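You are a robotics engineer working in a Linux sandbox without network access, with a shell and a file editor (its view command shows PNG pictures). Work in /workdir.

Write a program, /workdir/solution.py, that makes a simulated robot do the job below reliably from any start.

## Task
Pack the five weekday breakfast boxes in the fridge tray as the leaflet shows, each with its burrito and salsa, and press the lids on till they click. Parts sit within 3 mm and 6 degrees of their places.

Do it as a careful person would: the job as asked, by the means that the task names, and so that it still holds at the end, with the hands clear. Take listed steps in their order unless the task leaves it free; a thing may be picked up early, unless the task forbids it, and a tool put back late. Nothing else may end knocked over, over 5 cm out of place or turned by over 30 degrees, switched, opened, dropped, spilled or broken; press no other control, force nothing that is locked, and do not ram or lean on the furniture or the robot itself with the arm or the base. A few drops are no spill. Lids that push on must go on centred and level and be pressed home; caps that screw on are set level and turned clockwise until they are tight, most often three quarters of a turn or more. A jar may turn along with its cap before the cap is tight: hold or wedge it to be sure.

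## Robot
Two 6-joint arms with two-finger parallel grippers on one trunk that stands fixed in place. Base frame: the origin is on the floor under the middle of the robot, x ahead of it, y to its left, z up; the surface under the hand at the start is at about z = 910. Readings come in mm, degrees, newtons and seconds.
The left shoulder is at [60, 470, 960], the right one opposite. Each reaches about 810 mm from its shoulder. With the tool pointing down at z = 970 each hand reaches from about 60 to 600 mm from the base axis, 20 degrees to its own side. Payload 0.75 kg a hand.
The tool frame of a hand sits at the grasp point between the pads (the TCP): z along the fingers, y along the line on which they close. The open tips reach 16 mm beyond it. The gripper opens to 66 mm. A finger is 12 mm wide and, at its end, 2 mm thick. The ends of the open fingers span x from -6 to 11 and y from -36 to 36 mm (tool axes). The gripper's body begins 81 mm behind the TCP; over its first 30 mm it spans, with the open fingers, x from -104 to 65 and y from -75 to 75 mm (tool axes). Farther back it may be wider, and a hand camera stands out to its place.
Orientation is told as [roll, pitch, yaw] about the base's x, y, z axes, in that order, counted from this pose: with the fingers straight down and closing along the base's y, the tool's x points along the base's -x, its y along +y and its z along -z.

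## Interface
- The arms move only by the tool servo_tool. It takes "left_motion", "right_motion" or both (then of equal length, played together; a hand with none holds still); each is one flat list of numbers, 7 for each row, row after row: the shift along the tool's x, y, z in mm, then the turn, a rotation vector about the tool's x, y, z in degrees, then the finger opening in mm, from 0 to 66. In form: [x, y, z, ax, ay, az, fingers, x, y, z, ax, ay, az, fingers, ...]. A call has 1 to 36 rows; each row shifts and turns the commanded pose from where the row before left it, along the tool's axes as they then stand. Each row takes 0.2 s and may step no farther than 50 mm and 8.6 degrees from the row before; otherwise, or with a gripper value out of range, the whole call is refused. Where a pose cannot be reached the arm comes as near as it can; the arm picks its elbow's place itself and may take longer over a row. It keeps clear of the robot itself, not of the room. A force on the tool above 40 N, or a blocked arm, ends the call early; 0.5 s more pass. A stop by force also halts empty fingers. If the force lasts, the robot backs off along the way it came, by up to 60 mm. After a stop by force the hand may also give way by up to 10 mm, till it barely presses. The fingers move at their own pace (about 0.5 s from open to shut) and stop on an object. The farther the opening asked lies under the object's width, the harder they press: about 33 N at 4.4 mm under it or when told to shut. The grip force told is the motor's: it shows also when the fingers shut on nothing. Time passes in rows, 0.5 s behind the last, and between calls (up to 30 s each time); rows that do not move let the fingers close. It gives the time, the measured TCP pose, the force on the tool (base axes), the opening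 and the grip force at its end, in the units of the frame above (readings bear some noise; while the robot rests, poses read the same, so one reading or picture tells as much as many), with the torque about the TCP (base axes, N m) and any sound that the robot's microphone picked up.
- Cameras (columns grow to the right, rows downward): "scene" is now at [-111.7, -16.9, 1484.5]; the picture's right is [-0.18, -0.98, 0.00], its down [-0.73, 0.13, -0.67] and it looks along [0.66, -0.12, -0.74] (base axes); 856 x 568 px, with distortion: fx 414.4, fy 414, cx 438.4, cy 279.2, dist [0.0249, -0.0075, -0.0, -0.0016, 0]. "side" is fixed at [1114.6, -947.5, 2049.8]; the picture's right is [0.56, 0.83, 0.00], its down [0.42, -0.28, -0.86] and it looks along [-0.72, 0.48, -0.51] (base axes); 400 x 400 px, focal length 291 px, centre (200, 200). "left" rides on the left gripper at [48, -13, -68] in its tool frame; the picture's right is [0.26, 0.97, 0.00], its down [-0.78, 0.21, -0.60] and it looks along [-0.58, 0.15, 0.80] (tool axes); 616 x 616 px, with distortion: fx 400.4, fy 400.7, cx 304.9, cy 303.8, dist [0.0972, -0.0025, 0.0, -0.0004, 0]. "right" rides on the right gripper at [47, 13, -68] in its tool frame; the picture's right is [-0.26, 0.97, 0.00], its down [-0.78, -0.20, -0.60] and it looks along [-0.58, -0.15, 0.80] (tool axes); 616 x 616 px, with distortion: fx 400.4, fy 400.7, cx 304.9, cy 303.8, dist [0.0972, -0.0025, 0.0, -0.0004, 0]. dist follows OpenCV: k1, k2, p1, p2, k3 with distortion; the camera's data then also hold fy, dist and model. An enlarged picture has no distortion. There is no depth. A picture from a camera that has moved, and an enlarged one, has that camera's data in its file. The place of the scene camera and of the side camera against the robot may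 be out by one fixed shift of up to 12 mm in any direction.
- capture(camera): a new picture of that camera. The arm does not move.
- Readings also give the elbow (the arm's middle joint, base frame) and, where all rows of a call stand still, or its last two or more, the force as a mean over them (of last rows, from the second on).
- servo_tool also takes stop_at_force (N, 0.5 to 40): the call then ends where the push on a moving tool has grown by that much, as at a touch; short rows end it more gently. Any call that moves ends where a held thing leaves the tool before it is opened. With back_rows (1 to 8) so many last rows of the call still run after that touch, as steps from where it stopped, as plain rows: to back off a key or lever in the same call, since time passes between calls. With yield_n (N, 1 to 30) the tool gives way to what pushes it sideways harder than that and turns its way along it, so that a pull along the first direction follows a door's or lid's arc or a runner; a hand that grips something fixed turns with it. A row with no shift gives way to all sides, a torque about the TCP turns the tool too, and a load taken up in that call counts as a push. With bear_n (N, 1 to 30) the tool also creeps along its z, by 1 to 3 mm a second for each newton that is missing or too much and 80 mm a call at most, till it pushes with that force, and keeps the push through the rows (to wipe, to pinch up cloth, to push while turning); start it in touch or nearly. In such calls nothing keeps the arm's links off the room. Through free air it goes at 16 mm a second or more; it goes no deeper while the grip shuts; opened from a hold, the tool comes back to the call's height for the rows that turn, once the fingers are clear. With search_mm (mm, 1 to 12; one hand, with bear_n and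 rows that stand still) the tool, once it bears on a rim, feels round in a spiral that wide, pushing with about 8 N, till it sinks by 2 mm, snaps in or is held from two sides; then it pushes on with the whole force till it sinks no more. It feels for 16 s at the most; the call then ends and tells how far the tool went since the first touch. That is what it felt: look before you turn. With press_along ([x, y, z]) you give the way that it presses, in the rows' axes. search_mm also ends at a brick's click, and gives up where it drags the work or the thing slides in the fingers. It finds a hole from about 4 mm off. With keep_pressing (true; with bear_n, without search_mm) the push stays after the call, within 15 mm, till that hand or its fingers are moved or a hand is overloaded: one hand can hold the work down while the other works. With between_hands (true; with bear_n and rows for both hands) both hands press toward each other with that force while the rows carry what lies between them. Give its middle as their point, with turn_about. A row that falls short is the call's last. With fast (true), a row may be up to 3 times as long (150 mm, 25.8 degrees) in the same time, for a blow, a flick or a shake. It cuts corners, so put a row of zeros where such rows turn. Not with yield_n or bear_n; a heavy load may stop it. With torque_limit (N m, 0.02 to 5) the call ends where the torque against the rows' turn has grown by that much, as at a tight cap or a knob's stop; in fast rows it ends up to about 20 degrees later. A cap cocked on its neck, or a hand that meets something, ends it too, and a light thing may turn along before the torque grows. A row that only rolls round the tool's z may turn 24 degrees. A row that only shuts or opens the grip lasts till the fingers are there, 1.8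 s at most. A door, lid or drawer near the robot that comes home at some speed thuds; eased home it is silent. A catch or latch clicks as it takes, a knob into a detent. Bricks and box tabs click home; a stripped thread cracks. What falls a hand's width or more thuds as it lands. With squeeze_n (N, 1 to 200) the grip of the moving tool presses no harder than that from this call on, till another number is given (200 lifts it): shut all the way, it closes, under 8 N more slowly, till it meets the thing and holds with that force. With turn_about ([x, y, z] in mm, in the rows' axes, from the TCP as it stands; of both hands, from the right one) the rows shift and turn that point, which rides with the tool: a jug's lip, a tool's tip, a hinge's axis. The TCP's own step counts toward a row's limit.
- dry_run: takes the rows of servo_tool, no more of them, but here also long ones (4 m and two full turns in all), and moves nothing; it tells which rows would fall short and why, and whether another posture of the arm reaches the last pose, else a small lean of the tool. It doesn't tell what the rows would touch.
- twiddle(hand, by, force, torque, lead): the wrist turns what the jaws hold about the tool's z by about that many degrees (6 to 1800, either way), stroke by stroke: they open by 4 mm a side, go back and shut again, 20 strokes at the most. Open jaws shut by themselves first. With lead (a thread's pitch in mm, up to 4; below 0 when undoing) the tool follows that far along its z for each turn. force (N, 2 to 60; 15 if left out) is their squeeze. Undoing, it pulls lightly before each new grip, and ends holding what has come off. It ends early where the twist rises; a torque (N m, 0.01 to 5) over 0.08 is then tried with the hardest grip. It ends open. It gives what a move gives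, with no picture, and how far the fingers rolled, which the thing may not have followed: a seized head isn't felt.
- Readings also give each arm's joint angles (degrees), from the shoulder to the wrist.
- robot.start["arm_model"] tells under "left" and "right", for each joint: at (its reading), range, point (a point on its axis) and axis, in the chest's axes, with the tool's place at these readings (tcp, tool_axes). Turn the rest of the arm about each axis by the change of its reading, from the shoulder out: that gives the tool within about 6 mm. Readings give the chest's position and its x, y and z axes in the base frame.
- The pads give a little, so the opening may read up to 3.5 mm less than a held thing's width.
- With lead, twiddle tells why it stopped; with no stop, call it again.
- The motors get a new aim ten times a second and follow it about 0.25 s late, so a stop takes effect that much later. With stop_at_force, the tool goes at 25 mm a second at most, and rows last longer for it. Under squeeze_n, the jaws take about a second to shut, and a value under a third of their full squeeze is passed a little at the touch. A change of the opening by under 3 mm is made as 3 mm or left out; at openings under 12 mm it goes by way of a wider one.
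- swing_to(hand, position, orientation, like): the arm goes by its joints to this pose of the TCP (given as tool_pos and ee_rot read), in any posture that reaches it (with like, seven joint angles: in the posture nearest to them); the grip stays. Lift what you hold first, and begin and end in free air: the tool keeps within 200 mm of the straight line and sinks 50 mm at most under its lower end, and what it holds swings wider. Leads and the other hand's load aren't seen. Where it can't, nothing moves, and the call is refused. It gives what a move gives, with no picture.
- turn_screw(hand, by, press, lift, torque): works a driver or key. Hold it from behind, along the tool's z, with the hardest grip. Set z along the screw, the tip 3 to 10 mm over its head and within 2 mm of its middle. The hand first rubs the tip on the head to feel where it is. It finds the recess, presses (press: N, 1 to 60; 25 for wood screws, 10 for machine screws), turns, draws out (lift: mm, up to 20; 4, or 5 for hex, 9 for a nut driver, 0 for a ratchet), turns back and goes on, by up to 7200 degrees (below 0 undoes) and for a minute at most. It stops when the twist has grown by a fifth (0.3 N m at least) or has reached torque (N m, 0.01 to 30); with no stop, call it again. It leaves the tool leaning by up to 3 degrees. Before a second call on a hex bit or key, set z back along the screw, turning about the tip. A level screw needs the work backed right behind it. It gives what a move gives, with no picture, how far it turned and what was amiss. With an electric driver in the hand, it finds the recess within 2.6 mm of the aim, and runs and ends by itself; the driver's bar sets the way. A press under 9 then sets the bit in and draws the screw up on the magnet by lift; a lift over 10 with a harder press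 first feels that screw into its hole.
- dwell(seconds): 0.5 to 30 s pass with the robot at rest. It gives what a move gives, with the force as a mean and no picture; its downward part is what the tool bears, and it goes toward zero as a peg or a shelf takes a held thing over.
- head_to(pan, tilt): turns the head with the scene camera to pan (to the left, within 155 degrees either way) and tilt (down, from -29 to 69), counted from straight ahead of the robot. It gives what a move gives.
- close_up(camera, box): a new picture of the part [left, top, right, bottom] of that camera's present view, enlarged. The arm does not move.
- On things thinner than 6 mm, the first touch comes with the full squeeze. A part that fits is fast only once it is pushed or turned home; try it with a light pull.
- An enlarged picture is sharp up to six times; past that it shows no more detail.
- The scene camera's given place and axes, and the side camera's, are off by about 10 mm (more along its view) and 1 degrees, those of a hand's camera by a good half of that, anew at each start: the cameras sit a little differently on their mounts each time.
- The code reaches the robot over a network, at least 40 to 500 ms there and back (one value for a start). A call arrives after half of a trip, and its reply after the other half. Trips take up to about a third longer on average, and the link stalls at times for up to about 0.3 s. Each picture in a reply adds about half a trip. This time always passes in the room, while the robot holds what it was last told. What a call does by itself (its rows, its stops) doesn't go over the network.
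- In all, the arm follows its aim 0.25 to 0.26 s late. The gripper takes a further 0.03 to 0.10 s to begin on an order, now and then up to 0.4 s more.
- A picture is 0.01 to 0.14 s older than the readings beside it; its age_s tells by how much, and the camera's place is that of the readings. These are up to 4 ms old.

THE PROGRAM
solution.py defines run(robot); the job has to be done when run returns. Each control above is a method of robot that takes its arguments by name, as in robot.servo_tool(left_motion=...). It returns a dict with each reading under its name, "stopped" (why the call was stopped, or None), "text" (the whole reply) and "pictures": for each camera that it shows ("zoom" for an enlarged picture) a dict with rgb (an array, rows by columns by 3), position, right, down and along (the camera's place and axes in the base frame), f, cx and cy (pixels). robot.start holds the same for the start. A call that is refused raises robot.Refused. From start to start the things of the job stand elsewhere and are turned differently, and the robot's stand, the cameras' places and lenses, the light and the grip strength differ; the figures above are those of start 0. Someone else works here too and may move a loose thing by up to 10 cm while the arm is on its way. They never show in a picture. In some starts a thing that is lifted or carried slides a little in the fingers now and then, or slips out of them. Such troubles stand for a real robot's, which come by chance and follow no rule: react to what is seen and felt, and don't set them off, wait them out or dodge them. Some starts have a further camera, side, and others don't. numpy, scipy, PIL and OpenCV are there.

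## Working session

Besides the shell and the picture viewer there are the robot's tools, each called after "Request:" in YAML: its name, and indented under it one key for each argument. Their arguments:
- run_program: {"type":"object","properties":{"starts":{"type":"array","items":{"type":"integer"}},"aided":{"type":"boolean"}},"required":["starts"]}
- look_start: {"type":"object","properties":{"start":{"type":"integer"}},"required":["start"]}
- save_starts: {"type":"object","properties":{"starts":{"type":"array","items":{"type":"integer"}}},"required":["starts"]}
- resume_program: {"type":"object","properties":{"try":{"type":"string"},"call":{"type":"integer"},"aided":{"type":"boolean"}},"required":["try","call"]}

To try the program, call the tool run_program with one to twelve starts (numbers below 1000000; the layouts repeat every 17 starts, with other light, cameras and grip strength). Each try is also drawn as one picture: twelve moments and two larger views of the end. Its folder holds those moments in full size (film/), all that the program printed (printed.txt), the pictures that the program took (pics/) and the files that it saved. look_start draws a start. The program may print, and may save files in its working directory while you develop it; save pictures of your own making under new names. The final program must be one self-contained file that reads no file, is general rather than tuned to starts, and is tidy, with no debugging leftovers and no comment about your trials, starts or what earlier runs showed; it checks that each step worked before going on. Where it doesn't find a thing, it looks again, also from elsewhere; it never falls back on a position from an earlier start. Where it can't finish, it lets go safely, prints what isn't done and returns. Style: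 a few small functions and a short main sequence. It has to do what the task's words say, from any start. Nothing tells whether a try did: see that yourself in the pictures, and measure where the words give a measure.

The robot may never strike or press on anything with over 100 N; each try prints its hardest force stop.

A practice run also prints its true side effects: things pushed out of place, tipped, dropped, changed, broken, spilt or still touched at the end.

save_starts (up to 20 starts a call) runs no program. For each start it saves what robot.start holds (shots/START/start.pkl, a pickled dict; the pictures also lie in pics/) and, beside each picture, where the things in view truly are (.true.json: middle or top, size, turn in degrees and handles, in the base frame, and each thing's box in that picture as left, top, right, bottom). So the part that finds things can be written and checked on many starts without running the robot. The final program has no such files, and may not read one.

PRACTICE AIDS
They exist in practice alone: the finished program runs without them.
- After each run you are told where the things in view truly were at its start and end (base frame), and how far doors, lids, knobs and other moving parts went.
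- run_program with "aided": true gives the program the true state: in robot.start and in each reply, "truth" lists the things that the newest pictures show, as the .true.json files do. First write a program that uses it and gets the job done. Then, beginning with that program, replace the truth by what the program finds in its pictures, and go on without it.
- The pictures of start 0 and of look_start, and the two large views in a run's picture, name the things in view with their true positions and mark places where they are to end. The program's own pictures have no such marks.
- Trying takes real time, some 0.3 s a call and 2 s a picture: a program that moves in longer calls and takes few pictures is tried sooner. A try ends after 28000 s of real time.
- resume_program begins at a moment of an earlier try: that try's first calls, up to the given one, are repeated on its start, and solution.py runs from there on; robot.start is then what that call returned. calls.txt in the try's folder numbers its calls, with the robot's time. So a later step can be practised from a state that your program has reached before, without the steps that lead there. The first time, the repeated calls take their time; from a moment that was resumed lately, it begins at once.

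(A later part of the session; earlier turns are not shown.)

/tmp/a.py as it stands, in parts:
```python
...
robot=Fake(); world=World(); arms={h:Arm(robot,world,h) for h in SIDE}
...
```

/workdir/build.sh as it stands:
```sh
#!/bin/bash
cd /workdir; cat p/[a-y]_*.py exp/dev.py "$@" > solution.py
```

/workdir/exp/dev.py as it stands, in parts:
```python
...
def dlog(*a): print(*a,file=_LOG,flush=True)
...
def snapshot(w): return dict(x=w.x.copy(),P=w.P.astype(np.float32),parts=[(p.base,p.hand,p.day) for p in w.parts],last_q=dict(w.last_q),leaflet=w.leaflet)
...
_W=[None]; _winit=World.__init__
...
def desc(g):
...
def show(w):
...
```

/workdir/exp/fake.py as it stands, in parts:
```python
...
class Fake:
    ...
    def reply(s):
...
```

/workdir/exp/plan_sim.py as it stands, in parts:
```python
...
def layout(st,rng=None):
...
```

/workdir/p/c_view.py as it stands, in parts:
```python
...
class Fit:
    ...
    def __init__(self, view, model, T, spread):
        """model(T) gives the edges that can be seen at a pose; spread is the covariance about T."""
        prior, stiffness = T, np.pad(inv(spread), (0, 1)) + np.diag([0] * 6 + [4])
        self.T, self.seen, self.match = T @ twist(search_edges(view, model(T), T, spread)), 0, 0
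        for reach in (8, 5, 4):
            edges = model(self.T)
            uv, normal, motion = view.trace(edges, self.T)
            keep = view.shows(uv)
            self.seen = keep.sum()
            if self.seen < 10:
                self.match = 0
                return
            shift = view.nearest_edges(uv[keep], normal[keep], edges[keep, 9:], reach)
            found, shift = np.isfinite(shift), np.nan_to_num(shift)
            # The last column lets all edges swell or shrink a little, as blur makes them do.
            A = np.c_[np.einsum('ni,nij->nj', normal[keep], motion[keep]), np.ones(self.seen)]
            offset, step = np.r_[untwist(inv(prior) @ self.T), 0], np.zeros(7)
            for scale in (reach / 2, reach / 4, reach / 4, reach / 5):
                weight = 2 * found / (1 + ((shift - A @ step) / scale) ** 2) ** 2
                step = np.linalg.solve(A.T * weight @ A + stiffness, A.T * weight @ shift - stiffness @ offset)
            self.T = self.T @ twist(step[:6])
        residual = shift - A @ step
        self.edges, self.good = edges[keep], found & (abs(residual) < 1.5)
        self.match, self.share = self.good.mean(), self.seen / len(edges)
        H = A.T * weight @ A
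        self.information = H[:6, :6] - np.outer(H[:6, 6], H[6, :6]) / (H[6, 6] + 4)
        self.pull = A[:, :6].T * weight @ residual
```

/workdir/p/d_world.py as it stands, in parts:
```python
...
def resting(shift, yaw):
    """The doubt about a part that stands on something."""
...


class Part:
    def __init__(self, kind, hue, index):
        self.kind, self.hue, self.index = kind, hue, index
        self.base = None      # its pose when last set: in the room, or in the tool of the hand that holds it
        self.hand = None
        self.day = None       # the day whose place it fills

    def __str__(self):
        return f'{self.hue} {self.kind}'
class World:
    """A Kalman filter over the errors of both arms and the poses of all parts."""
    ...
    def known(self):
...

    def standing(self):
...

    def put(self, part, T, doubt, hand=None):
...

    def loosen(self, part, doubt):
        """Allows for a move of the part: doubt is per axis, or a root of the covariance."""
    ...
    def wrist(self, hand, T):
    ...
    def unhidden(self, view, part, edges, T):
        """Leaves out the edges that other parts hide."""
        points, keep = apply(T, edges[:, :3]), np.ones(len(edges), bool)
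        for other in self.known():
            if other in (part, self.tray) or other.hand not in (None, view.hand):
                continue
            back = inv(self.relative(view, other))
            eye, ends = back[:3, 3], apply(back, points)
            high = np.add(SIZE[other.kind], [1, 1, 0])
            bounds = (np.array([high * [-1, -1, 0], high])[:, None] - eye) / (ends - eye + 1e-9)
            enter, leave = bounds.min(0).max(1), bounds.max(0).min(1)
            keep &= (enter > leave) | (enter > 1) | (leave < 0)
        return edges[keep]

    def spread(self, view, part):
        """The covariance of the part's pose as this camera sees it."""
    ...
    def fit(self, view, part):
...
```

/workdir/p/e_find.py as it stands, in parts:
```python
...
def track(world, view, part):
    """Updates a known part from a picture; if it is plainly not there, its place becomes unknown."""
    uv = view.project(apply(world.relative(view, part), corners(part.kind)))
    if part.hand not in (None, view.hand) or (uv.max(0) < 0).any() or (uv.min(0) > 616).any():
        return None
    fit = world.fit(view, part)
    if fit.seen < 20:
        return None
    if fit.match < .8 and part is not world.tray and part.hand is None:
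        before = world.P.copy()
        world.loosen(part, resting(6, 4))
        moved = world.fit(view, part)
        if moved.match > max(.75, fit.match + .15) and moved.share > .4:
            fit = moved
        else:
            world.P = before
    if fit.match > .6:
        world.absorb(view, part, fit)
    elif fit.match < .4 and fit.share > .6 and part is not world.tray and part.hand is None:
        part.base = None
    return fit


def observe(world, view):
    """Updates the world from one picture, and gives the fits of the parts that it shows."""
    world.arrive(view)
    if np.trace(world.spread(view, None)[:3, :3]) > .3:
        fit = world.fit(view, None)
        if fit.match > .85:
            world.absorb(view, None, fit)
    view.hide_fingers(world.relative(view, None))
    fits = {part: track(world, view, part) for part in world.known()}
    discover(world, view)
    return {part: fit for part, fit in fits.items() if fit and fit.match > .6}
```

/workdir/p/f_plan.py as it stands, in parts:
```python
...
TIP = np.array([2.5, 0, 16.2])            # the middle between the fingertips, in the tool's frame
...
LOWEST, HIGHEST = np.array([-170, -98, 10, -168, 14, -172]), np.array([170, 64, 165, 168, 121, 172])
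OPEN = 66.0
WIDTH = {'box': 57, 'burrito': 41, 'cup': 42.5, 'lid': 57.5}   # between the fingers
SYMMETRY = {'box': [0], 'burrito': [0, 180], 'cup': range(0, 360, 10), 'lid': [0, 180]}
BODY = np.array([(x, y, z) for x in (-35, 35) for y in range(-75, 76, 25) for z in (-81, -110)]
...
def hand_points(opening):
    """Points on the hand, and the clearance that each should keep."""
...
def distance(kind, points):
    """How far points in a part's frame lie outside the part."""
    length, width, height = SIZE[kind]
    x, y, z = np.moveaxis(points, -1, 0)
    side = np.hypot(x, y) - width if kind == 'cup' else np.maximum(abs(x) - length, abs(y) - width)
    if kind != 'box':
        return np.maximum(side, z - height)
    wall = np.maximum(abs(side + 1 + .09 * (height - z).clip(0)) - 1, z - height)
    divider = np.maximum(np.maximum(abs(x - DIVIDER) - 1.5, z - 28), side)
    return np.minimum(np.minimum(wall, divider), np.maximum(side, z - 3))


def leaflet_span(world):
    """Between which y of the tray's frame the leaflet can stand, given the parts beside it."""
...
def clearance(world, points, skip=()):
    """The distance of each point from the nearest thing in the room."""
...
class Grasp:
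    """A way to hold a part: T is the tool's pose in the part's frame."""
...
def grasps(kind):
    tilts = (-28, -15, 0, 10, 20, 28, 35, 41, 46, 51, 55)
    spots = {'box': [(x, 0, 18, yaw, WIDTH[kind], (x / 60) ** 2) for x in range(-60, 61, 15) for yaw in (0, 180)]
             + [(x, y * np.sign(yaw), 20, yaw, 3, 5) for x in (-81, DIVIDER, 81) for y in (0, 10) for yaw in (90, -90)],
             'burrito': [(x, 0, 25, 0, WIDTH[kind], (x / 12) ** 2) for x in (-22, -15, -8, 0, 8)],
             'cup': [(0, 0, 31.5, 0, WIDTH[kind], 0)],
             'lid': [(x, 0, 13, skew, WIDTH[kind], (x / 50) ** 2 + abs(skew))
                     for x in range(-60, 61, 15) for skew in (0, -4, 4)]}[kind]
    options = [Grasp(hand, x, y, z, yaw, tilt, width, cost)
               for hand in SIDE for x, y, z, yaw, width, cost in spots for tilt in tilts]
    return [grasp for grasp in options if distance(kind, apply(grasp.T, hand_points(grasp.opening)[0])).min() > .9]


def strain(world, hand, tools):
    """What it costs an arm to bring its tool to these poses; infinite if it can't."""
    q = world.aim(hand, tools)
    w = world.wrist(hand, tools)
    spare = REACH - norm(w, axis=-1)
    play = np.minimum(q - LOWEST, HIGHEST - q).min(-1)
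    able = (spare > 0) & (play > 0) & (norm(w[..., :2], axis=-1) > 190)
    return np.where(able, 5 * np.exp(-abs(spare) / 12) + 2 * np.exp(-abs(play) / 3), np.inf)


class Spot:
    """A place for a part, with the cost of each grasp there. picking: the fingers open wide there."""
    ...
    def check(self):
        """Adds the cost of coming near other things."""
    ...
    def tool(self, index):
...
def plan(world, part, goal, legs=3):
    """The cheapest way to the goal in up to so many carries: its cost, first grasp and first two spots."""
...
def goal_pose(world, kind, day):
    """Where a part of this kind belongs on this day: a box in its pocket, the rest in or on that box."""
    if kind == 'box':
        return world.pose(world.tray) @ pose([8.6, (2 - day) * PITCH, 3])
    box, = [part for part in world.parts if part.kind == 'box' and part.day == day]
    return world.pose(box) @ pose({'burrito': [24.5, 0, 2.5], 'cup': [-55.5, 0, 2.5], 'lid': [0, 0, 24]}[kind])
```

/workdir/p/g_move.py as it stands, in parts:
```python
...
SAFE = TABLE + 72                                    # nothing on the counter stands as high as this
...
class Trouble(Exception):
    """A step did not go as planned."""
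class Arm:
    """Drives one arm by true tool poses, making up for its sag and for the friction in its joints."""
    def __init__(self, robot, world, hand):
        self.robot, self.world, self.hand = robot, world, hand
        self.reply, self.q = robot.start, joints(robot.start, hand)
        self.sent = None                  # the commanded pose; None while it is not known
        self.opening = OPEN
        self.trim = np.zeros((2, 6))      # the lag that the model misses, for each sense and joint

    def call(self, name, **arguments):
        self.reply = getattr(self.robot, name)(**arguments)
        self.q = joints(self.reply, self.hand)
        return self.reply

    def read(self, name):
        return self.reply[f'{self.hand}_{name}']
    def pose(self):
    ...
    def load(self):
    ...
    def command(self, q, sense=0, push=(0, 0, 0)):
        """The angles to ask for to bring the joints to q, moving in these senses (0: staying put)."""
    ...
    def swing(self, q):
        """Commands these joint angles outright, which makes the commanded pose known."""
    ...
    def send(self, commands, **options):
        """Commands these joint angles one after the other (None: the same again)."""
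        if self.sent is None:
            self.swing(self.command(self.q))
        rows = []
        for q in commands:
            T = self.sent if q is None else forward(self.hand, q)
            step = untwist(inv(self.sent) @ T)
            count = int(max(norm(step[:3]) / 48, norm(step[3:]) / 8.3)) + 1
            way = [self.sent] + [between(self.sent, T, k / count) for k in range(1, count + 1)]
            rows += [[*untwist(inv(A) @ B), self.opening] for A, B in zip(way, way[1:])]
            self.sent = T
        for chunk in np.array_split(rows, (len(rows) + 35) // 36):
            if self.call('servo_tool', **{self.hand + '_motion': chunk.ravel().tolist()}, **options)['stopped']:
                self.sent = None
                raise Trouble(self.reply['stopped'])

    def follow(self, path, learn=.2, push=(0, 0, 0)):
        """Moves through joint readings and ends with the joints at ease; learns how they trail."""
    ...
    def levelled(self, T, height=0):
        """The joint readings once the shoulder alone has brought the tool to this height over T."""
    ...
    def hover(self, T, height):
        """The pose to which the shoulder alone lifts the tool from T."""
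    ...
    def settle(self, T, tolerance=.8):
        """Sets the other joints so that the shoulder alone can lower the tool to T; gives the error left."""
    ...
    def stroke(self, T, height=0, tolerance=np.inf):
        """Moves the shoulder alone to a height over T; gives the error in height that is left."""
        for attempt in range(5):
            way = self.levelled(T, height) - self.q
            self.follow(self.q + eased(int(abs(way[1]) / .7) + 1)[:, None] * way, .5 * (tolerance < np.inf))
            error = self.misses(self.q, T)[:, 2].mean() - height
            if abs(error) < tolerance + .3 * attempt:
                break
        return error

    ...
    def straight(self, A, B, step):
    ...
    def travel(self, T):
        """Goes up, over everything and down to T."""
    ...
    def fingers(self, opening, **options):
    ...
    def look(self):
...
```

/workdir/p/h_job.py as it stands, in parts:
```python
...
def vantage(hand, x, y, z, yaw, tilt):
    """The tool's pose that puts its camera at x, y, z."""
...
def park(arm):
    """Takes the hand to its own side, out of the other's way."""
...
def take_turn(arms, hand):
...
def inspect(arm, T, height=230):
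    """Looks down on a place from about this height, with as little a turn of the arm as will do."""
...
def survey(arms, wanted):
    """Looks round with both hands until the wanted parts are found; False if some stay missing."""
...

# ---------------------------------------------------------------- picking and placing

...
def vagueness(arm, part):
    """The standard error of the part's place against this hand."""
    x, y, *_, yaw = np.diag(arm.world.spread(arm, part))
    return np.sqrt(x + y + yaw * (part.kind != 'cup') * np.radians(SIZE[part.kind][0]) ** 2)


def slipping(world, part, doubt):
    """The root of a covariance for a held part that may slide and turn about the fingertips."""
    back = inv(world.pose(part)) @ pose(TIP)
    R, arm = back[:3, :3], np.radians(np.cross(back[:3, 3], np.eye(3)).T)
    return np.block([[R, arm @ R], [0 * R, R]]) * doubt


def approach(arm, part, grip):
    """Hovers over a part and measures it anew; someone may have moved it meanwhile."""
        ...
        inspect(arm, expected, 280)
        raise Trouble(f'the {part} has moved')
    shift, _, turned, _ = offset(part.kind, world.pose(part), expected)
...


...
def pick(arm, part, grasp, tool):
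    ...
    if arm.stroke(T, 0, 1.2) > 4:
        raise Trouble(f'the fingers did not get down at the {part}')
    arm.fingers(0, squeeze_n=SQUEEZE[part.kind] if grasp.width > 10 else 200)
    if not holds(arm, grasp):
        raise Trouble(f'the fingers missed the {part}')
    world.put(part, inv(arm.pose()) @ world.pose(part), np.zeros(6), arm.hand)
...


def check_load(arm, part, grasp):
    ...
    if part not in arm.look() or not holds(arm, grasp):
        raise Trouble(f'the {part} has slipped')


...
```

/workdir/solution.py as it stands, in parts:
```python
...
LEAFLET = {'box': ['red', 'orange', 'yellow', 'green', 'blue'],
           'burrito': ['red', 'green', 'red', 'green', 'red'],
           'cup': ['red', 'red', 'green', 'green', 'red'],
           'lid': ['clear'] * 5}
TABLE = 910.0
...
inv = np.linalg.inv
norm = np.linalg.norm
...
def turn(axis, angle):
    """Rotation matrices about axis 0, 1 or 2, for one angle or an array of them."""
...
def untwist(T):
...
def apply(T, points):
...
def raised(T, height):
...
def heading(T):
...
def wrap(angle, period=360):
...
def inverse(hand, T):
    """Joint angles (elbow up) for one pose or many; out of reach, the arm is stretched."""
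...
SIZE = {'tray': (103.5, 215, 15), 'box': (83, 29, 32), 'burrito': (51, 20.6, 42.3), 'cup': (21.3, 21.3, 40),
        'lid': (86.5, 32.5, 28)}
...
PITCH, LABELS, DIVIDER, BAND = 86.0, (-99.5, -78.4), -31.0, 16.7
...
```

```bash
cd /workdir; python3 - <<'E'
import re
def sub(f,a,b,n=1):
    s=open(f).read(); assert s.count(a)>=1,(f,a); open(f,'w').write(s.replace(a,b) if n==0 else s.replace(a,b,n))
# ends check
sub('p/c_view.py',"""        self.match, self.share = self.good.mean(), self.seen / len(edges)
""","""        self.match, self.share = self.good.mean(), self.seen / len(edges)
        ends = self.good[abs(self.edges[:, 6]) == 1]
        if len(ends) >= 8 and ends.mean() < .3:     # long sides alone also fit a part that has slid along them
            self.match = min(self.match, .35)
""")
sub('p/e_find.py',"""    if fit.match < .8 and part is not world.tray and part.hand is None:
        before""","""    loose = part is not world.tray and part.hand is None and part.day is None
    if fit.match < .8 and loose:
        before""")
sub('p/e_find.py',"""    elif fit.match < .4 and fit.share > .6 and part is not world.tray and part.hand is None:""","""    elif fit.match < .4 and fit.share > .6 and loose:""")
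sub('p/e_find.py',"""    fits = {part: track(world, view, part) for part in world.known()}""","""    fits = {part: track(world, view, part) for part in world.known() if part.day is None or part.kind == 'box'}""")
sub('p/d_world.py',"""        points, keep = apply(T, edges[:, :3]), np.ones(len(edges), bool)
""","""        points, keep = apply(T, edges[:, :3]), np.ones(len(edges), bool)
        if part.kind == 'box' and part.hand is None and self.pose(part)[2, 3] > TABLE + 3:
            keep = edges[:, 2] > 0
""")
sub('p/f_plan.py',"""    if kind != 'box':
        return np.maximum(side, z - height)
""","""    if kind != 'box':
        return np.maximum(side + 3.5 * (kind == 'lid') * (z > 10), z - height)
""")
sub('p/f_plan.py',"""    tilts = (-28, -15, 0, 10, 20, 28, 35, 41, 46, 51, 55)
    spots = {'box': [(x, 0, 18, yaw, WIDTH[kind], (x / 60) ** 2) for x in range(-60, 61, 15) for yaw in (0, 180)]
             + [(x, y * np.sign(yaw), 20, yaw, 3, 5) for x in (-81, DIVIDER, 81) for y in (0, 10) for yaw in (90, -90)],
""","""    pinches = [(x, y * np.sign(yaw), z, yaw, 3, z / 4) for x in (-81, DIVIDER, 81) for y, z in ((0, 20), (10, 20), (-4, 25))
               for yaw in (90, -90) if x != DIVIDER or z == 20]
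    pinches += [(x, y, 22, yaw, 3, 7) for x in (-56, 56) for y in (-28, 28) for yaw in (0, 180)]
    spots = {'box': [(x, 0, 18, yaw, WIDTH[kind], (x / 60) ** 2) for x in range(-60, 61, 15) for yaw in (0, 180)] + pinches,
""")
sub('p/f_plan.py',"for tilt in tilts]","for tilt in TILTS]")
sub('p/f_plan.py',"OPEN = 66.0\n","OPEN = 66.0\nTILTS = (-28, -15, 0, 10, 20, 28, 35, 41, 46, 51, 55)\n")
sub('p/f_plan.py',"""def strain(""",'''@cache
def touches(*places):
    """Ways to set the shut fingertips on top of a lid, at these places along it."""
    return [Grasp(hand, x, 0, SIZE['lid'][2], yaw, tilt, 0, 0)
            for hand in SIDE for x in places for yaw in range(0, 180, 10) for tilt in (-60, -50, -40, *TILTS)]


def strain(''')
sub('p/f_plan.py',"""pose([8.6, (2 - day) * PITCH, 3])""","""pose([8.3, (2 - day) * PITCH, 6])""")
sub('p/f_plan.py',"""{'burrito': [24.5, 0, 2.5], 'cup': [-55.5, 0, 2.5], 'lid': [0, 0, 24]}""","""{'burrito': [25.5, 0, 2.5], 'cup': [-56.5, 0, 2.5], 'lid': [0, 0, 24]}""")
sub('p/g_move.py',"""        for attempt in range(5):
            way = self.levelled""","""        for attempt in range(3):
            way = self.levelled""")
sub('p/g_move.py',"""        self.reply = getattr(self.robot, name)(**arguments)
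""","""        try:
            self.reply = getattr(self.robot, name)(**arguments)
        except self.robot.Refused as refusal:
            raise Trouble(refusal) from None
""")
sub('p/g_move.py',"""        if self.sent is None:
            self.swing(self.command(self.q))
""","""        if self.sent is None:
            self.call('servo_tool', **{self.hand + '_motion': [*25 * self.pose()[2, :3], 0, 0, 0, self.opening]})
            self.swing(self.command(self.q))
""")
sub('p/g_move.py',"""        self.opening = OPEN
        self.trim""","""        self.opening = OPEN
        self.origin = None                # the pose at which the load was taken up
        self.trim""")
E
python3 - <<'E'
s=open('/workdir/p/h_job.py').read()
head=s[:s.index('# ---------------------------------------------------------------- picking and placing')]
open('/workdir/p/h_look.py','w').write(head)
E
rm p/h_job.py
cat > p/i_job.py <<'E'
# ---------------------------------------------------------------- picking and placing

HOVER, NEAR = 45, 12
SQUEEZE = {'box': 25, 'burrito': 6, 'cup': 12, 'lid': 15}


def offset(kind, A, B):
    """How far apart two poses of a part are: level distance and turn."""
    D = inv(B) @ A
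    return norm(D[:2, 3]), abs(wrap(heading(D), {'box': 360, 'cup': 1e-6}.get(kind, 180)))


def alike(kind, T, other):
    """Of the poses in which a part looks as it does at T, the nearest to the other."""
    turns = T @ pose([0, 0, 0], turn(2, np.arange(0, 360, {'box': 360, 'cup': 1}.get(kind, 180))))
    return turns[(turns[:, :3, :3] * other[:3, :3]).sum((1, 2)).argmax()]


def vagueness(arm, part):
    """The standard error of the part's place against this hand."""
    x, y, *_, yaw = np.diag(arm.world.spread(arm, part))
    return np.sqrt(x + y + yaw * (part.kind != 'cup') * np.radians(SIZE[part.kind][0]) ** 2)


def slipping(world, part, doubt):
    """The root of a covariance for a held part that may slide and turn about the fingertips."""
    back = inv(world.pose(part)) @ pose(TIP)
    R, arm = back[:3, :3], np.radians(np.cross(back[:3, 3], np.eye(3)).T)
    return np.block([[R, arm @ R], [0 * R, R]]) * doubt


def approach(arm, part, tool):
    """Hovers over a part and measures it anew, since someone may have moved it; gives the tool's pose at it."""
    world, expected = arm.world, arm.world.pose(part)

    def seen_there(fits):
        if part.base is None or np.greater(offset(part.kind, world.pose(part), expected), (6, 5)).any():
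            raise Trouble(f'the {part} has moved')
        return part in fits and vagueness(arm, part) < 1.2

    arm.travel(arm.hover(tool, HOVER))
    world.loosen(part, resting(3, 2))
    if not seen_there(arm.look()):
        seen_there(inspect(arm, expected, 200))
        arm.travel(arm.hover(tool, HOVER))
        seen_there(arm.look())
    return alike(part.kind, world.pose(part), expected) @ inv(expected) @ tool


def holds(arm, grasp):
    return abs(arm.read('opening') - grasp.width + 1) < 6


def pick(arm, part, grasp, tool):
    world = arm.world
    arm.opening = grasp.opening
    T = approach(arm, part, tool)
    arm.settle(T)
    if arm.stroke(T, 0, 1.2) > 4:
        raise Trouble(f'the fingers did not get down at the {part}')
    arm.fingers(0, squeeze_n=SQUEEZE[part.kind] if grasp.width > 10 else 200)
    arm.origin = arm.pose()
    world.put(part, inv(arm.origin) @ world.pose(part), np.zeros(6), arm.hand)
    world.loosen(part, slipping(world, part, [.7, 1.5, .7, 1.5, 1.5, 1.5]))
    if not holds(arm, grasp):
        raise Trouble(f'the fingers missed the {part}')
    arm.stroke(T, HOVER)
    check_load(arm, part, grasp)


def check_load(arm, part, grasp):
    """Measures how the part sits in the fingers, where it may have slid."""
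    for doubt in ([1, .2, 1, .3, 2, .3], [5, .5, 5, 1, 8, 1]):
        arm.world.loosen(part, slipping(arm.world, part, doubt))
        if holds(arm, grasp) and part in arm.look():
            return
    raise Trouble(f'the {part} has slipped')


def release(arm, T, opening):
    """Opens the fingers, only a little while they are low, and lifts them clear."""
    arm.fingers(opening)
    arm.stroke(T, HOVER)
    arm.opening = OPEN
    arm.stroke(T, 2 * HOVER)


def place(arm, part, grasp, target, tool):
    """Sets the held part down with the tool near the given pose; target() tells where, by the newest pictures."""
    world = arm.world

    def aim():
        return alike(part.kind, target(), tool @ world.pose(part)) @ inv(world.pose(part))

    arm.travel(arm.hover(aim(), HOVER))
    check_load(arm, part, grasp)
    arm.settle(aim())
    arm.stroke(aim(), NEAR)
    check_load(arm, part, grasp)
    T = aim()
    if arm.settle(T) > 2.5:
        raise Trouble(f'the {part} does not get over its place')
    opening = min(arm.read('opening') + (5 if grasp.width > 10 else 14), OPEN)
    heights = [h for h in np.arange(-.5, 9) if clearance(world, apply(raised(T, h), hand_points(opening)[0])).min() > 1.2]
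    if not heights or arm.stroke(T, heights[0], 2) > 4.5:
        raise Trouble(f'the {part} does not go down')
    down = arm.pose() @ world.pose(part)
    world.put(part, pose([*down[:2, 3], target()[2, 3]], turn(2, heading(down))), [1.5, 1.5, 1, .7, .7, 1.5])
    release(arm, T, opening)
    if part not in arm.look():
        inspect(arm, down, 200)
    if part.base is None:
        raise Trouble(f'the {part} is not where it was put')


def carry(arms, part, day):
    """Takes a part one leg of the way to its place; False if no way leads there."""
    world = arms['left'].world
    goal = goal_pose(world, part.kind, day)
    cost, grasp, start, spot = plan(world, part, goal)
    if cost == np.inf:
        return False
    arm, index = take_turn(arms, grasp.hand), start.options.index(grasp)
    target = (lambda: goal_pose(world, part.kind, day)) if spot.T is goal else (lambda: spot.T)
    grasp.cost += 3       # stays if the carry fails, so that the next try differs
    pick(arm, part, grasp, start.tool(index))
    place(arm, part, grasp, target, spot.tool(index))
    grasp.cost -= 3
    if spot.T is goal:
        part.day = day
    return True


# ---------------------------------------------------------------- working on lids with the fingertips

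def touch(arms, lid, options, costs):
    """Sets the shut fingertips on a lid in the cheapest of these ways; gives the arm and its tool's pose."""
    world = arms['left'].world
    spot = Spot(world, lid, world.pose(lid), options, False).check()
    costs = spot.costs + costs
    if np.isinf(costs.min()):
        raise Trouble('no hand reaches a lid')
    variant, index = np.unravel_index(costs.argmin(), costs.shape)
    arm, T = take_turn(arms, options[index].hand), spot.tools[variant, index]
    arm.opening = 0
    if lid.day is None:
        T = approach(arm, lid, T)
    else:
        arm.travel(arm.hover(T, HOVER))
    arm.settle(T, 1.5)
    arm.stroke(T, 1, 2.5)
    return arm, T


def drag(arms, lid):
    """Draws a lid that lies too far for a grasp toward the robot."""
    world = arms['left'].world
    start = world.pose(lid)
    way = np.array([450, 450 * np.sign(start[1, 3]), TABLE]) - start[:3, 3]
    way *= min(120 / norm(way), 1)
    options = touches(-50, -25, 0, 25, 50)
    end = Spot(world, lid, pose(way) @ start, options, False)
    arm, T = touch(arms, lid, options, end.costs + [option.cost for option in options])
    path = world.aim(arm.hand, np.array(arm.straight(T, pose(way) @ T, 10)))
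    arm.follow(path, 0, np.array([0, 0, -6]) + 3 * way / norm(way))
    arm.opening = OPEN
    arm.stroke(pose(way) @ T, HOVER)
    lid.base = None
    inspect(arm, pose(way / 2) @ start, 280)


def press(arms, lid):
    """Presses on a lid, harder and harder, until it clicks."""
    options = touches(0)
    arm, T = touch(arms, lid, options, [3 * norm(option.T[:2, 2]) + (option.T[2, 0] < 0) for option in options])
    q = arm.levelled(T, -2)
    for force in (8, 14, 20, 26, 32):
        arm.send([arm.command(q, np.sign(q - arm.q) * [0, 1, 0, 0, 0, 0], (0, 0, -force))] * 3)
        lid.shut = 'click' in arm.reply['text']
        if lid.shut:
            break
    arm.opening = OPEN
    arm.stroke(T, 2 * HOVER)
    arm.look()


# ---------------------------------------------------------------- the job

def recover(arms):
    """Frees the hands after trouble, and looks for what has gone astray."""
    for arm in arms.values():
        part = arm.load()
        if part and arm.read('opening') > 1:
            arm.travel(arm.hover(arm.origin, HOVER))
            arm.settle(arm.origin, 2)
            arm.stroke(arm.origin, 1, 3)
        here = arm.pose()
        if part:
            part.base = part.hand = None
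        if part or here[2, 3] < SAFE + HOVER:
            release(arm, here, min(arm.read('opening') + 5, OPEN))
            inspect(arm, pose([*here[:2, 3], TABLE]), 290)


def filled(world, kind, day):
    return next((part for part in world.parts if (part.kind, part.day) == (kind, day)), None)


def advance(arms, kind, days):
    """Does the next thing toward filling these days with parts of one kind; False if nothing can be done."""
    world = arms['left'].world
    loose = [part for part in world.standing() if part.kind == kind and part.day is None]
    for day in days:
        goal = goal_pose(world, kind, day)
        for part in sorted(loose, key=lambda part: norm((world.pose(part) - goal)[:3, 3])):
            if part.hue == LEAFLET[kind][day] and carry(arms, part, day):
                if kind == 'lid' and part.day is not None:
                    press(arms, part)
                return True
    if kind == 'lid' and loose:
        drag(arms, min(loose, key=lambda part: world.pose(part)[0, 3]))
        return True
    missing = [part for part in world.parts if part.kind == kind and part.base is None]
    return bool(missing) and survey(arms, missing[:1])


def pack(arms, kind):
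    world, troubled = arms['left'].world, False
    for _ in range(25):
        days = [day for day in range(4, -1, -1) if not filled(world, kind, day)]
        try:
            if troubled:
                recover(arms)
            troubled = False
            if not days or not advance(arms, kind, days):
                return not days
        except Trouble as trouble:
            print('Trying again:', trouble)
            troubled = True
    return False
E
cat >> exp/dev.py <<'E'
def tr(part,w):
    return '?' if part.base is None else '(%.0f,%.0f,%.0f,%.0f)'%(*w.pose(part)[:3,3],heading(w.pose(part)))
def _wrap(name,fmt):
    f=globals()[name]
    def g(*a,**k):
        dlog(name.upper(),_N[0],fmt(*a,**k))
        try: return f(*a,**k)
        except Trouble as e: dlog('TROUBLE in',name,e); raise
    globals()[name]=g
_wrap('pick',lambda arm,part,g,T:f'{part} {tr(part,arm.world)} {desc(g)}')
_wrap('drag',lambda arms,lid:tr(lid,_W[0])); _wrap('press',lambda arms,lid:tr(lid,_W[0])); _wrap('recover',lambda arms:''); _wrap('survey',lambda arms,w:len(w))
_wrap('inspect',lambda arm,T,h=0:T[:2,3])
_place=place
def place(arm,part,grasp,target,tool):
    dlog('PLACE',_N[0],part,target()[:3,3],round(heading(target())))
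    try: _place(arm,part,grasp,target,tool)
    except Trouble as e: dlog('TROUBLE in place',e); raise
    dlog('   result',untwist(inv(target())@alike(part.kind,arm.world.pose(part),target())))
_snaps={}
_advance=advance
def advance(arms,kind,days):
    _snaps[_N[0]]=dict(world=snapshot(_W[0]),arms={h:dict(sent=a.sent,opening=a.opening,trim=a.trim.copy(),origin=a.origin) for h,a in arms.items()},kind=kind)
    with open('snaps.pkl','ab') as f: _pk.dump((_N[0],_snaps.pop(_N[0])),f)
    dlog('ADVANCE',_N[0],kind,days); return _advance(arms,kind,days)
_send=Arm.send
def _dsend(self,c,**k):
    r=_send(self,c,**k)
    if len(c)==3 and c[0] is c[1] and c[0] is not None: dlog('   pushed',_N[0],self.read('ft_force'),apply(self.pose(),TIP[None])[0])
    return r
Arm.send=_dsend
E
cat > exp/e8.py <<'E'
def run(robot):
    world=World(); arms={h:Arm(robot,world,h) for h in SIDE}
    try:
        for arm in arms.values():
            T=vantage(arm.hand,380,SIDE[arm.hand]*440,1230,SIDE[arm.hand]*30,25); arm.swing(inverse(arm.hand,T)); arm.look()
        survey(arms,world.parts); world.leaflet=leaflet_span(world); show(world)
        for kind in LEAFLET:
            if not pack(arms,kind): print('not done',kind); break
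        for arm in arms.values(): park(arm)
    except Trouble as e: print('stop',e)
    finally:
        show(world); _pk.dump(snapshot(world),open('world.pkl','wb')); print(round(_tm.time()-_T0))
E
sed -i 's/^cd \/workdir; cat p/cd \/workdir; cat p/' build.sh; ./build.sh exp/e8.py; python3 -c "import ast;ast.parse(open('solution.py').read())"; time python3 exp/plan_sim.py 1 15 2 4 0
```

```text
1 26 FR[23] L-15/35>(507,26,90) R-45/35 TH[17] Lp-81/41 WE[21] Lp-56/41 TU[15] Lp-31/35 MO[10] L0/28 
    FR[12] R0/35 TH[14] R-8/41 WE[16] L-8/46 TU[13] L0/35 MO[12] L0/20 
    FR[10] R0/28 TH[10] R0/35 WE[11] R0/41 TU[11] L0/35 MO[20] R0/28>(310,0,0) L0/28 
    12
15 -82 FR[23] L-15/35>(516,47,90) R-45/41 TH[22] L30/35>(516,4,90) R-45/35 TU[28] Lp81/41>(600,440,-60) L-60/35 MO[10] L-15/35 STUCK box 8
2 -85 FR[22] L-15/35>(506,43,91) R-45/41 TH[22] L30/35>(507,0,91) R-30/35 WE[26] Lp-81/46 TU[27] Lp81/35>(520,440,-60) L-60/35 MO[10] L0/35 
    FR[12] R0/20 TH[12] R0/28 WE[14] R0/41 TU[20] L-15/46 MO[13] L0/41 
    FR[10] R0/28 TH[10] R0/28 WE[10] R0/35 TU[11] R0/35 MO[11] R0/46 
    16
4 -74 FR[21] L30/41>(506,-31,90) R-15/35 TH[22] L15/35>(506,12,90) R-30/35 WE[23] L60/51>(506,-31,90) R-15/35 TU[19] L30/51 MO[10] L0/35 
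    FR[12] R0/20 TH[12] R0/28 WE[13] R0/41 TU[17] L-8/46 MO[13] L0/35 
    FR[10] R0/28 TH[10] R0/28 WE[10] R0/35 TU[11] R0/35 MO[12] R0/51 
    17
0 -74 FR[22] L-15/41>(506,12,90) R-30/35 TH[21] L30/35>(506,12,90) R-30/35 WE[26] Lp81/41>(506,-31,90) R-15/35 TU[13] L-45/35 MO[10] L0/35 
    FR[12] R0/20 TH[15] R0/20 WE[13] R0/41 TU[17] L-8/46 MO[13] L0/35 
    FR[10] R0/28 TH[10] R0/28 WE[10] R0/35 TU[11] R0/35 MO[12] R0/51 
    13
real	1m6.693s
user	0m47.242s
sys	0m0.521s
```

```bash
cd /workdir; python3 - <<'E'
s=open('p/d_world.py').read()
s=s.replace("""        self.day = None       # the day whose place it fills
""","""        self.day = None       # the day whose place it fills
        self.shut = False     # a lid: whether it has clicked
""")
open('p/d_world.py','w').write(s)
E
cat > exp/t9.py <<'E'
import sys; sys.argv=sys.argv[:1]
src=open('/workdir/exp/plan_sim.py').read().split("if __name__")[0]; exec(src)
for st in (15,):
    W=layout(st)
    bs=[p for p in W.known() if p.kind=='box']
    p=max(bs,key=lambda p:p.base[0,3])
    for q in bs:
        if q is not p: q.base=None
    o=grasps('box'); s=Spot(W,p,p.base,o,True); a=s.costs.min(0).copy(); b=s.check().costs.min(0)
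    print(len(o),'  reach',[desc(g,None) for g,c in zip(o,a) if c<np.inf]); print('  clear',[desc(g,None) for g,c in zip(o,b) if c<np.inf])
    for g,T in zip(o,s.tools[0]):
        if g.hand=='left' and norm(W.wrist('left',T))<612:
            pts,m=hand_points(g.opening); c=clearance(W,apply(T,pts),[p])-m
            print(desc(g,None),apply(g.T,TIP[None])[0],norm(W.wrist('left',T)).round(),W.aim('left',T),c.min().round(1),pts[c.argmin()])
E
python3 exp/t9.py | cut -c1-600
```

```text
860   reach []
  clear []
Lp-81/55 [-81.    10.    23.97] 603.0 [  16.97   64.37   21.8   -33.44   47.96 -137.84] -2.6 [-101.  -24.  -94.]
```

```bash
cd /workdir; sed -i 's/((0, 20), (10, 20), (-4, 25))/((0, 20), (10, 20), (0, 26))/' p/f_plan.py; python3 exp/t9.py | cut -c1-300; python3 - <<'E'
import pickle
s=pickle.load(open('/workdir/shots/0/start.pkl','rb')); print([j['range'] for j in s['arm_model']['left']['joints']] if 'joints' in s['arm_model']['left'] else s['arm_model']['left'])
E
timeout 100 python3 exp/plan_sim.py 15; ./build.sh exp/e8.py
```

```text
876   reach ['Lp-81/55']
  clear ['Lp-81/55']
Lp-81/55 [-81.    10.    23.97] 603.0 [  16.97   64.37   21.8   -33.44   47.96 -137.84] -2.6 [-101.  -24.  -94.]
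Lp-81/51 [-81.     0.    29.77] 606.0 [  17.03   65.97   15.15  -28.19   55.41 -143.09] 13.7 [-101.  -24.  -94.]
Lp-81/55 [-81.     0.    29.97] 596.0 [  17.46   58.5    32.23  -36.34   44.49 -133.67] 3.4 [-101.  -24.  -94.]
{'at': [-0.14, -2.88, 0.0, 82.57, 0.02, 101.16, -0.19], 'range': [[-175.0, 175.0], [-104.0, 70.0], [0.0, 0.0], [2.0, 178.0], [-175.0, 175.0], [-105.0, 126.0], [-175.0, 175.0]], 'point': [[60.0, 470.0, -48.0], [60.0, 470.0, 0.0], [60.0, 470.0, 0.0], [104.4, 470.1, 302.6], [301.2, 470.6, 338.4], [399.6, 470.8, 356.3], [398.0, 470.8, 251.5]], 'axis': [[0.0, 0.0, -1.0], [-0.0025, 1.0, 0.0], [0.0, 0.0, 0.0], [-0.0025, 1.0, 0.0], [-0.9839, -0.0024, -0.1789], [-0.0024, 1.0, -0.0003], [0.0148, 0.0004, 0.9999]], 'slides': [False, False, False, False, False, False, False], 'tcp': [396.7, 470.8, 156.6], 'tool_axes': [[-0.9999, 0.0, 0.014], [0.0, 1.0, -0.0004], [-0.014, -0.0004, -0.9999]]}
15 -82 FR[23] L-15/35>(516,47,90) R-45/41 TH[22] L30/35>(516,4,90) R-45/35 TU[28] Lp81/41>(600,440,-60) L-60/35 WE[41] Lp-81/55>(440,440,0) Lp-81/51 MO[10] L-15/35 
    FR[12] R0/20 TH[12] R0/28 WE[13] R0/41 TU[32] L0/28>(440,440,60) L-22/46 MO[13] L0/41 
    FR[10] R0/28 TH[10] R0/28 WE[10] R0/35 TU[11] R0/35 MO[12] R0/51 
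    19
```

Request:
run_program:
  starts: [0,2,4,9]
  aided: true

```text
start 0: the program ran to its end; ended at 1154 s after 436 calls; force stops 0; side effects: none; picture: runs/017_start0/film.png
truly, at the start (base frame, mm): fridge tray middle [546.0, -74.0, 918.0], turned -90.0 degrees; breakfast box middle [434.0, 292.0, 926.0], turned -178.0 degrees; red-taped burrito middle [359.0, 158.0, 931.0], turned -98.0 degrees; salsa cup middle [329.0, -268.0, 930.0], turned 153.0 degrees; breakfast box middle [620.0, 261.0, 926.0], turned 177.0 degrees; green-taped burrito middle [371.0, -130.0, 931.0], turned -91.0 degrees; salsa cup middle [367.0, -193.0, 930.0], turned -77.0 degrees; breakfast box middle [734.0, 276.0, 926.0], turned 9.0 degrees; red-taped burrito middle [352.0, 0.0, 931.0], turned -92.0 degrees; salsa cup middle [402.0, -268.0, 930.0], turned -170.0 degrees; breakfast box middle [337.0, 303.0, 926.0], turned 171.0 degrees; green-taped burrito middle [362.0, 75.0, 931.0], turned -95.0 degrees; salsa cup middle [286.0, -386.0, 930.0], turned 150.0 degrees; breakfast box middle [520.0, 285.0, 926.0], turned 179.0 degrees; red-taped burrito middle [364.0, -71.0, 931.0], turned -89.0 degrees; salsa cup middle [403.0, -345.0, 930.0], turned 102.0 degrees
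truly, at the end (base frame, mm): fridge tray middle [546.0, -74.0, 918.0], turned -90.0 degrees; breakfast box middle [555.0, 98.0, 932.0], turned -90.0 degrees; red-taped burrito middle [581.0, 98.0, 941.0], turned -91.0 degrees; salsa cup middle [329.0, -268.0, 930.0], turned 153.0 degrees; breakfast box middle [553.0, 11.0, 932.0], turned -90.0 degrees; green-taped burrito middle [578.0, -159.0, 941.0], turned -89.0 degrees; salsa cup middle [367.0, -193.0, 930.0], turned -77.0 degrees; breakfast box middle [554.0, -72.0, 932.0], turned -90.0 degrees; red-taped burrito middle [580.0, -72.0, 941.0], turned -89.0 degrees; salsa cup middle [402.0, -268.0, 930.0], turned -170.0 degrees; breakfast box middle [554.0, -159.0, 932.0], turned -90.0 degrees; green-taped burrito middle [551.0, 9.0, 971.0], turned -96.0 degrees; salsa cup middle [286.0, -386.0, 930.0], turned 150.0 degrees; breakfast box middle [555.0, -244.0, 932.0], turned -90.0 degrees; red-taped burrito middle [579.0, -244.0, 941.0], turned -90.0 degrees; salsa cup middle [403.0, -345.0, 930.0], turned 102.0 degrees
Trying again: the yellow box has slipped
Trying again: the green burrito does not go down
Trying again: stopped in row 6 (left hand): the held thing left the tool; the commanded pose is now the measured one
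not done burrito
1586

start 2: the program ran to its end; ended at 913 s after 393 calls; force stops 0; side effects: none; picture: runs/017_start2/film.png
truly, at the start (base frame, mm): fridge tray middle [548.0, -85.0, 918.0], turned -89.0 degrees; breakfast box middle [421.0, 309.0, 926.0], turned -174.0 degrees; red-taped burrito middle [354.0, 160.0, 931.0], turned -95.0 degrees; salsa cup middle [328.0, -209.0, 930.0], turned -80.0 degrees; breakfast box middle [632.0, 254.0, 926.0], turned 167.0 degrees; green-taped burrito middle [359.0, -137.0, 931.0], turned -79.0 degrees; salsa cup middle [399.0, -208.0, 930.0], turned -88.0 degrees; breakfast box middle [784.0, 241.0, 926.0], turned -58.0 degrees; red-taped burrito middle [367.0, 6.0, 931.0], turned -95.0 degrees; salsa cup middle [402.0, -342.0, 930.0], turned -81.0 degrees; breakfast box middle [317.0, 350.0, 926.0], turned -169.0 degrees; green-taped burrito middle [349.0, 74.0, 931.0], turned -97.0 degrees; salsa cup middle [310.0, -346.0, 930.0], turned -92.0 degrees; breakfast box middle [516.0, 279.0, 926.0], turned -177.0 degrees; red-taped burrito middle [346.0, -66.0, 931.0], turned -90.0 degrees; salsa cup middle [306.0, -277.0, 930.0], turned -168.0 degrees
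truly, at the end (base frame, mm): fridge tray middle [548.0, -85.0, 918.0], turned -89.0 degrees; breakfast box middle [555.0, 86.0, 932.0], turned -90.0 degrees; red-taped burrito middle [580.0, 86.0, 941.0], turned -90.0 degrees; salsa cup middle [328.0, -209.0, 930.0], turned -80.0 degrees; breakfast box middle [556.0, 0.0, 932.0], turned -89.0 degrees; green-taped burrito middle [581.0, -171.0, 941.0], turned -89.0 degrees; salsa cup middle [399.0, -208.0, 930.0], turned -88.0 degrees; breakfast box middle [557.0, -87.0, 932.0], turned -89.0 degrees; red-taped burrito middle [581.0, -88.0, 941.0], turned -89.0 degrees; salsa cup middle [402.0, -342.0, 930.0], turned -81.0 degrees; breakfast box middle [558.0, -171.0, 932.0], turned -89.0 degrees; green-taped burrito middle [319.0, 78.0, 961.0], turned -97.0 degrees; salsa cup middle [310.0, -346.0, 930.0], turned -92.0 degrees; breakfast box middle [558.0, -257.0, 932.0], turned -89.0 degrees; red-taped burrito middle [584.0, -256.0, 941.0], turned -90.0 degrees; salsa cup middle [306.0, -277.0, 930.0], turned -168.0 degrees
Trying again: stopped in row 14 (left hand): the held thing left the tool; the commanded pose is now the measured one
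Trying again: the green burrito has slipped
Trying again: the green burrito has slipped
not done burrito
1334

start 4: the program crashed; ended at 1252 s after 539 calls; force stops 0; side effects: week lid2 is still touched; picture: runs/017_start4/film.png
truly, at the start (base frame, mm): fridge tray middle [546.0, -74.0, 918.0], turned -90.0 degrees; breakfast box middle [423.0, 277.0, 926.0], turned 176.0 degrees; red-taped burrito middle [352.0, 153.0, 931.0], turned -88.0 degrees; salsa cup middle [321.0, -211.0, 930.0], turned -90.0 degrees; breakfast box middle [641.0, 298.0, 926.0], turned 176.0 degrees; green-taped burrito middle [339.0, -153.0, 931.0], turned -90.0 degrees; salsa cup middle [402.0, -214.0, 930.0], turned -90.0 degrees; breakfast box middle [783.0, 203.0, 926.0], turned 82.0 degrees; red-taped burrito middle [349.0, -6.0, 931.0], turned -87.0 degrees; salsa cup middle [401.0, -279.0, 930.0], turned -157.0 degrees; breakfast box middle [329.0, 309.0, 926.0], turned 174.0 degrees; green-taped burrito middle [349.0, 64.0, 931.0], turned -98.0 degrees; salsa cup middle [323.0, -319.0, 930.0], turned -121.0 degrees; breakfast box middle [524.0, 285.0, 926.0], turned -5.0 degrees; red-taped burrito middle [372.0, -75.0, 931.0], turned -90.0 degrees; salsa cup middle [403.0, -354.0, 930.0], turned -78.0 degrees
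truly, at the end (base frame, mm): fridge tray middle [547.0, -74.0, 918.0], turned -90.0 degrees; breakfast box middle [556.0, 99.0, 932.0], turned -90.0 degrees; red-taped burrito middle [583.0, 100.0, 941.0], turned -90.0 degrees; salsa cup middle [500.0, 9.0, 940.0], turned -27.0 degrees; breakfast box middle [557.0, 11.0, 932.0], turned -90.0 degrees; green-taped burrito middle [580.0, -160.0, 941.0], turned 91.0 degrees; salsa cup middle [498.0, -244.0, 940.0], turned 139.0 degrees; breakfast box middle [554.0, -75.0, 932.0], turned -90.0 degrees; red-taped burrito middle [578.0, -77.0, 941.0], turned -88.0 degrees; salsa cup middle [499.0, -162.0, 940.0], turned -148.0 degrees; breakfast box middle [554.0, -160.0, 932.0], turned -90.0 degrees; green-taped burrito middle [583.0, 9.0, 941.0], turned -89.0 degrees; salsa cup middle [499.0, -76.0, 940.0], turned -31.0 degrees; breakfast box middle [555.0, -245.0, 932.0], turned -90.0 degrees; red-taped burrito middle [580.0, -245.0, 941.0], turned -89.0 degrees; salsa cup middle [499.0, 98.0, 940.0], turned 2.0 degrees
ms,kind): print('not done',kind); break
           ~~~~^^^^^^^^^^^
  File "solution.py", line 1396, in pack
    if not days or not advance(arms, kind, days):
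                       ~~~~~~~^^^^^^^^^^^^^^^^^^
  File "solution.py", line 1475, in advance
    dlog('ADVANCE',_N[0],kind,days); return _advance(arms,kind,days)
                                            ~~~~~~~~^^^^^^^^^^^^^^^^
  File "solution.py", line 1377, in advance
    if part.hue == LEAFLET[kind][day] and carry(arms, part, day):
                                          ~~~~~^^^^^^^^^^^^^^^^^
  File "solution.py", line 1288, in carry
    place(arm, part, grasp, target, spot.tool(index))
    ~~~~~^^^^^^^^^^^^^^^^^^^^^^^^^^^^^^^^^^^^^^^^^^^^
  File "solution.py", line 1467, in place
    try: _place(arm,part,grasp,target,tool)
         ~~~~~~^^^^^^^^^^^^^^^^^^^^^^^^^^^^
  File "solution.py", line 1257, in place
    check_load(arm, part, grasp)
    ~~~~~~~~~~^^^^^^^^^^^^^^^^^^
  File "solution.py", line 1236, in check_load
    if holds(arm, grasp) and part in arm.look():
                                     ~~~~~~~~^^
  File "solution.py", line 1418, in _dlook
    t=_tm.process_time(); p=self.load(); before=p and self.world.pose(p); known=self.world.known(); f=_look(self,*a,**k); now=self.world.known()
                                                                                                      ~~~~~^^^^^^^^^^^^^
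  File "solution.py", line 1096, in look
    return observe(self.world, View(self.robot.capture(camera=self.hand), self.reply, self.hand))
  File "solution.py", line 669, in observe
    fits = {part: track(world, view, part) for part in world.known() if part.day is None or part.kind == 'box'}
                  ~~~~~^^^^^^^^^^^^^^^^^^^
  File "solution.py", line 642, in track
    fit = world.fit(view, part)
  File "solution.py", line 488, in fit
    return Fit(view, model, self.relative(view, part), self.spread(view, part) + np.diag(MODEL_DOUBT ** 2))
  File "solution.py", line 328, in __init__
    keep = view.shows(uv)
  File "solution.py", line 273, in shows
    return sample(self.free, uv[None], cv2.INTER_NEAREST)[0] > 0
           ~~~~~~^^^^^^^^^^^^^^^^^^^^^^^^^^^^^^^^^^^^^^^^
  File "solution.py", line 216, in sample
    return cv2.remap(image, uv[..., 0], uv[..., 1], method)
           ~~~~~~~~~^^^^^^^^^^^^^^^^^^^^^^^^^^^^^^^^^^^^^^^
cv2.error: OpenCV(4.12.0) /io/opencv/modules/imgproc/src/imgwarp.cpp:1703: error: (-215:Assertion failed) !_map1.empty() in function 'remap'

start 9: the program crashed; ended at 18 s after 6 calls; force stops 0; side effects: none; picture: runs/017_start9/film.png
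truly, at the start (base frame, mm): fridge tray middle [558.0, -86.0, 918.0], turned -90.0 degrees; breakfast box middle [438.0, 277.0, 926.0], turned -178.0 degrees; red-taped burrito middle [352.0, 141.0, 931.0], turned -94.0 degrees; salsa cup middle [291.0, -217.0, 930.0], turned -54.0 degrees; breakfast box middle [599.0, 282.0, 926.0], turned -177.0 degrees; green-taped burrito middle [340.0, -136.0, 931.0], turned -95.0 degrees; salsa cup middle [365.0, -202.0, 930.0], turned -90.0 degrees; breakfast box middle [728.0, 295.0, 926.0], turned 140.0 degrees; red-taped burrito middle [365.0, -2.0, 931.0], turned -85.0 degrees; salsa cup middle [313.0, -285.0, 930.0], turned -92.0 degrees; breakfast box middle [336.0, 303.0, 926.0], turned 175.0 degrees; green-taped burrito middle [376.0, 75.0, 931.0], turned -89.0 degrees; salsa cup middle [306.0, -349.0, 930.0], turned 166.0 degrees; breakfast box middle [518.0, 291.0, 926.0], turned -178.0 degrees; red-taped burrito middle [375.0, -66.0, 931.0], turned -92.0 degrees; salsa cup middle [397.0, -351.0, 930.0], turned 173.0 degrees
truly, at the end (base frame, mm): fridge tray middle [558.0, -86.0, 918.0], turned -90.0 degrees; breakfast box middle [438.0, 277.0, 926.0], turned -178.0 degrees; red-taped burrito middle [352.0, 141.0, 931.0], turned -94.0 degrees; salsa cup middle [291.0, -217.0, 930.0], turned -54.0 degrees; breakfast box middle [599.0, 282.0, 926.0], turned -177.0 degrees; green-taped burrito middle [340.0, -136.0, 931.0], turned -95.0 degrees; salsa cup middle [365.0, -202.0, 930.0], turned -90.0 degrees; breakfast box middle [728.0, 295.0, 926.0], turned 140.0 degrees; red-taped burrito middle [365.0, -2.0, 931.0], turned -85.0 degrees; salsa cup middle [313.0, -285.0, 930.0], turned -92.0 degrees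; breakfast box middle [336.0, 303.0, 926.0], turned 175.0 degrees; green-taped burrito middle [376.0, 75.0, 931.0], turned -89.0 degrees; salsa cup middle [306.0, -349.0, 930.0], turned 166.0 degrees; breakfast box middle [518.0, 291.0, 926.0], turned -178.0 degrees; red-taped burrito middle [375.0, -66.0, 931.0], turned -92.0 degrees; salsa cup middle [397.0, -351.0, 930.0], turned 173.0 degrees
35
Traceback (most recent call last):
  File "solution.py", line 1487, in run
    survey(arms,world.parts); world.leaflet=leaflet_span(world); show(world)
    ~~~~~~^^^^^^^^^^^^^^^^^^
  File "solution.py", line 1458, in g
    try: return f(*a,**k)
                ~^^^^^^^^
  File "solution.py", line 1158, in survey
    look_from(take_turn(arms, hand), *view)
    ~~~~~~~~~^^^^^^^^^^^^^^^^^^^^^^^^^^^^^^
  File "solution.py", line 1117, in look_from
    return arm.look()
           ~~~~~~~~^^
  File "solution.py", line 1418, in _dlook
    t=_tm.process_time(); p=self.load(); before=p and self.world.pose(p); known=self.world.known(); f=_look(self,*a,**k); now=self.world.known()
                                                                                                      ~~~~~^^^^^^^^^^^^^
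  File "solution.py", line 1096, in look
    return observe(self.world, View(self.robot.capture(camera=self.hand), self.reply, self.hand))
  File "solution.py", line 670, in observe
    discover(world, view)
    ~~~~~~~~^^^^^^^^^^^^^
  File "solution.py", line 634, in discover
    adopt(world, view, missing[0], [T @ pose([0, 0, 0], turn(2, a)) for a in turns])
    ~~~~~^^^^^^^^^^^^^^^^^^^^^^^^^^^^^^^^^^^^^^^^^^^^^^^^^^^^^^^^^^^^^^^^^^^^^^^^^^^
  File "solution.py", line 611, in adopt
    fit = world.fit(view, part)
  File "solution.py", line 488, in fit
    return Fit(view, model, self.relative(view, part), self.spread(view, part) + np.diag(MODEL_DOUBT ** 2))
  File "solution.py", line 328, in __init__
    keep = view.shows(uv)
  File "solution.py", line 273, in shows
    return sample(self.free, uv[None], cv2.INTER_NEAREST)[0] > 0
           ~~~~~~^^^^^^^^^^^^^^^^^^^^^^^^^^^^^^^^^^^^^^^^
  File "solution.py", line 216, in sample
    return cv2.remap(image, uv[..., 0], uv[..., 1], method)
           ~~~~~~~~~^^^^^^^^^^^^^^^^^^^^^^^^^^^^^^^^^^^^^^^
cv2.error: OpenCV(4.12.0) /io/opencv/modules/imgproc/src/imgwarp.cpp:1703: error: (-215:Assertion failed) !_map1.empty() in function 'remap'
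```

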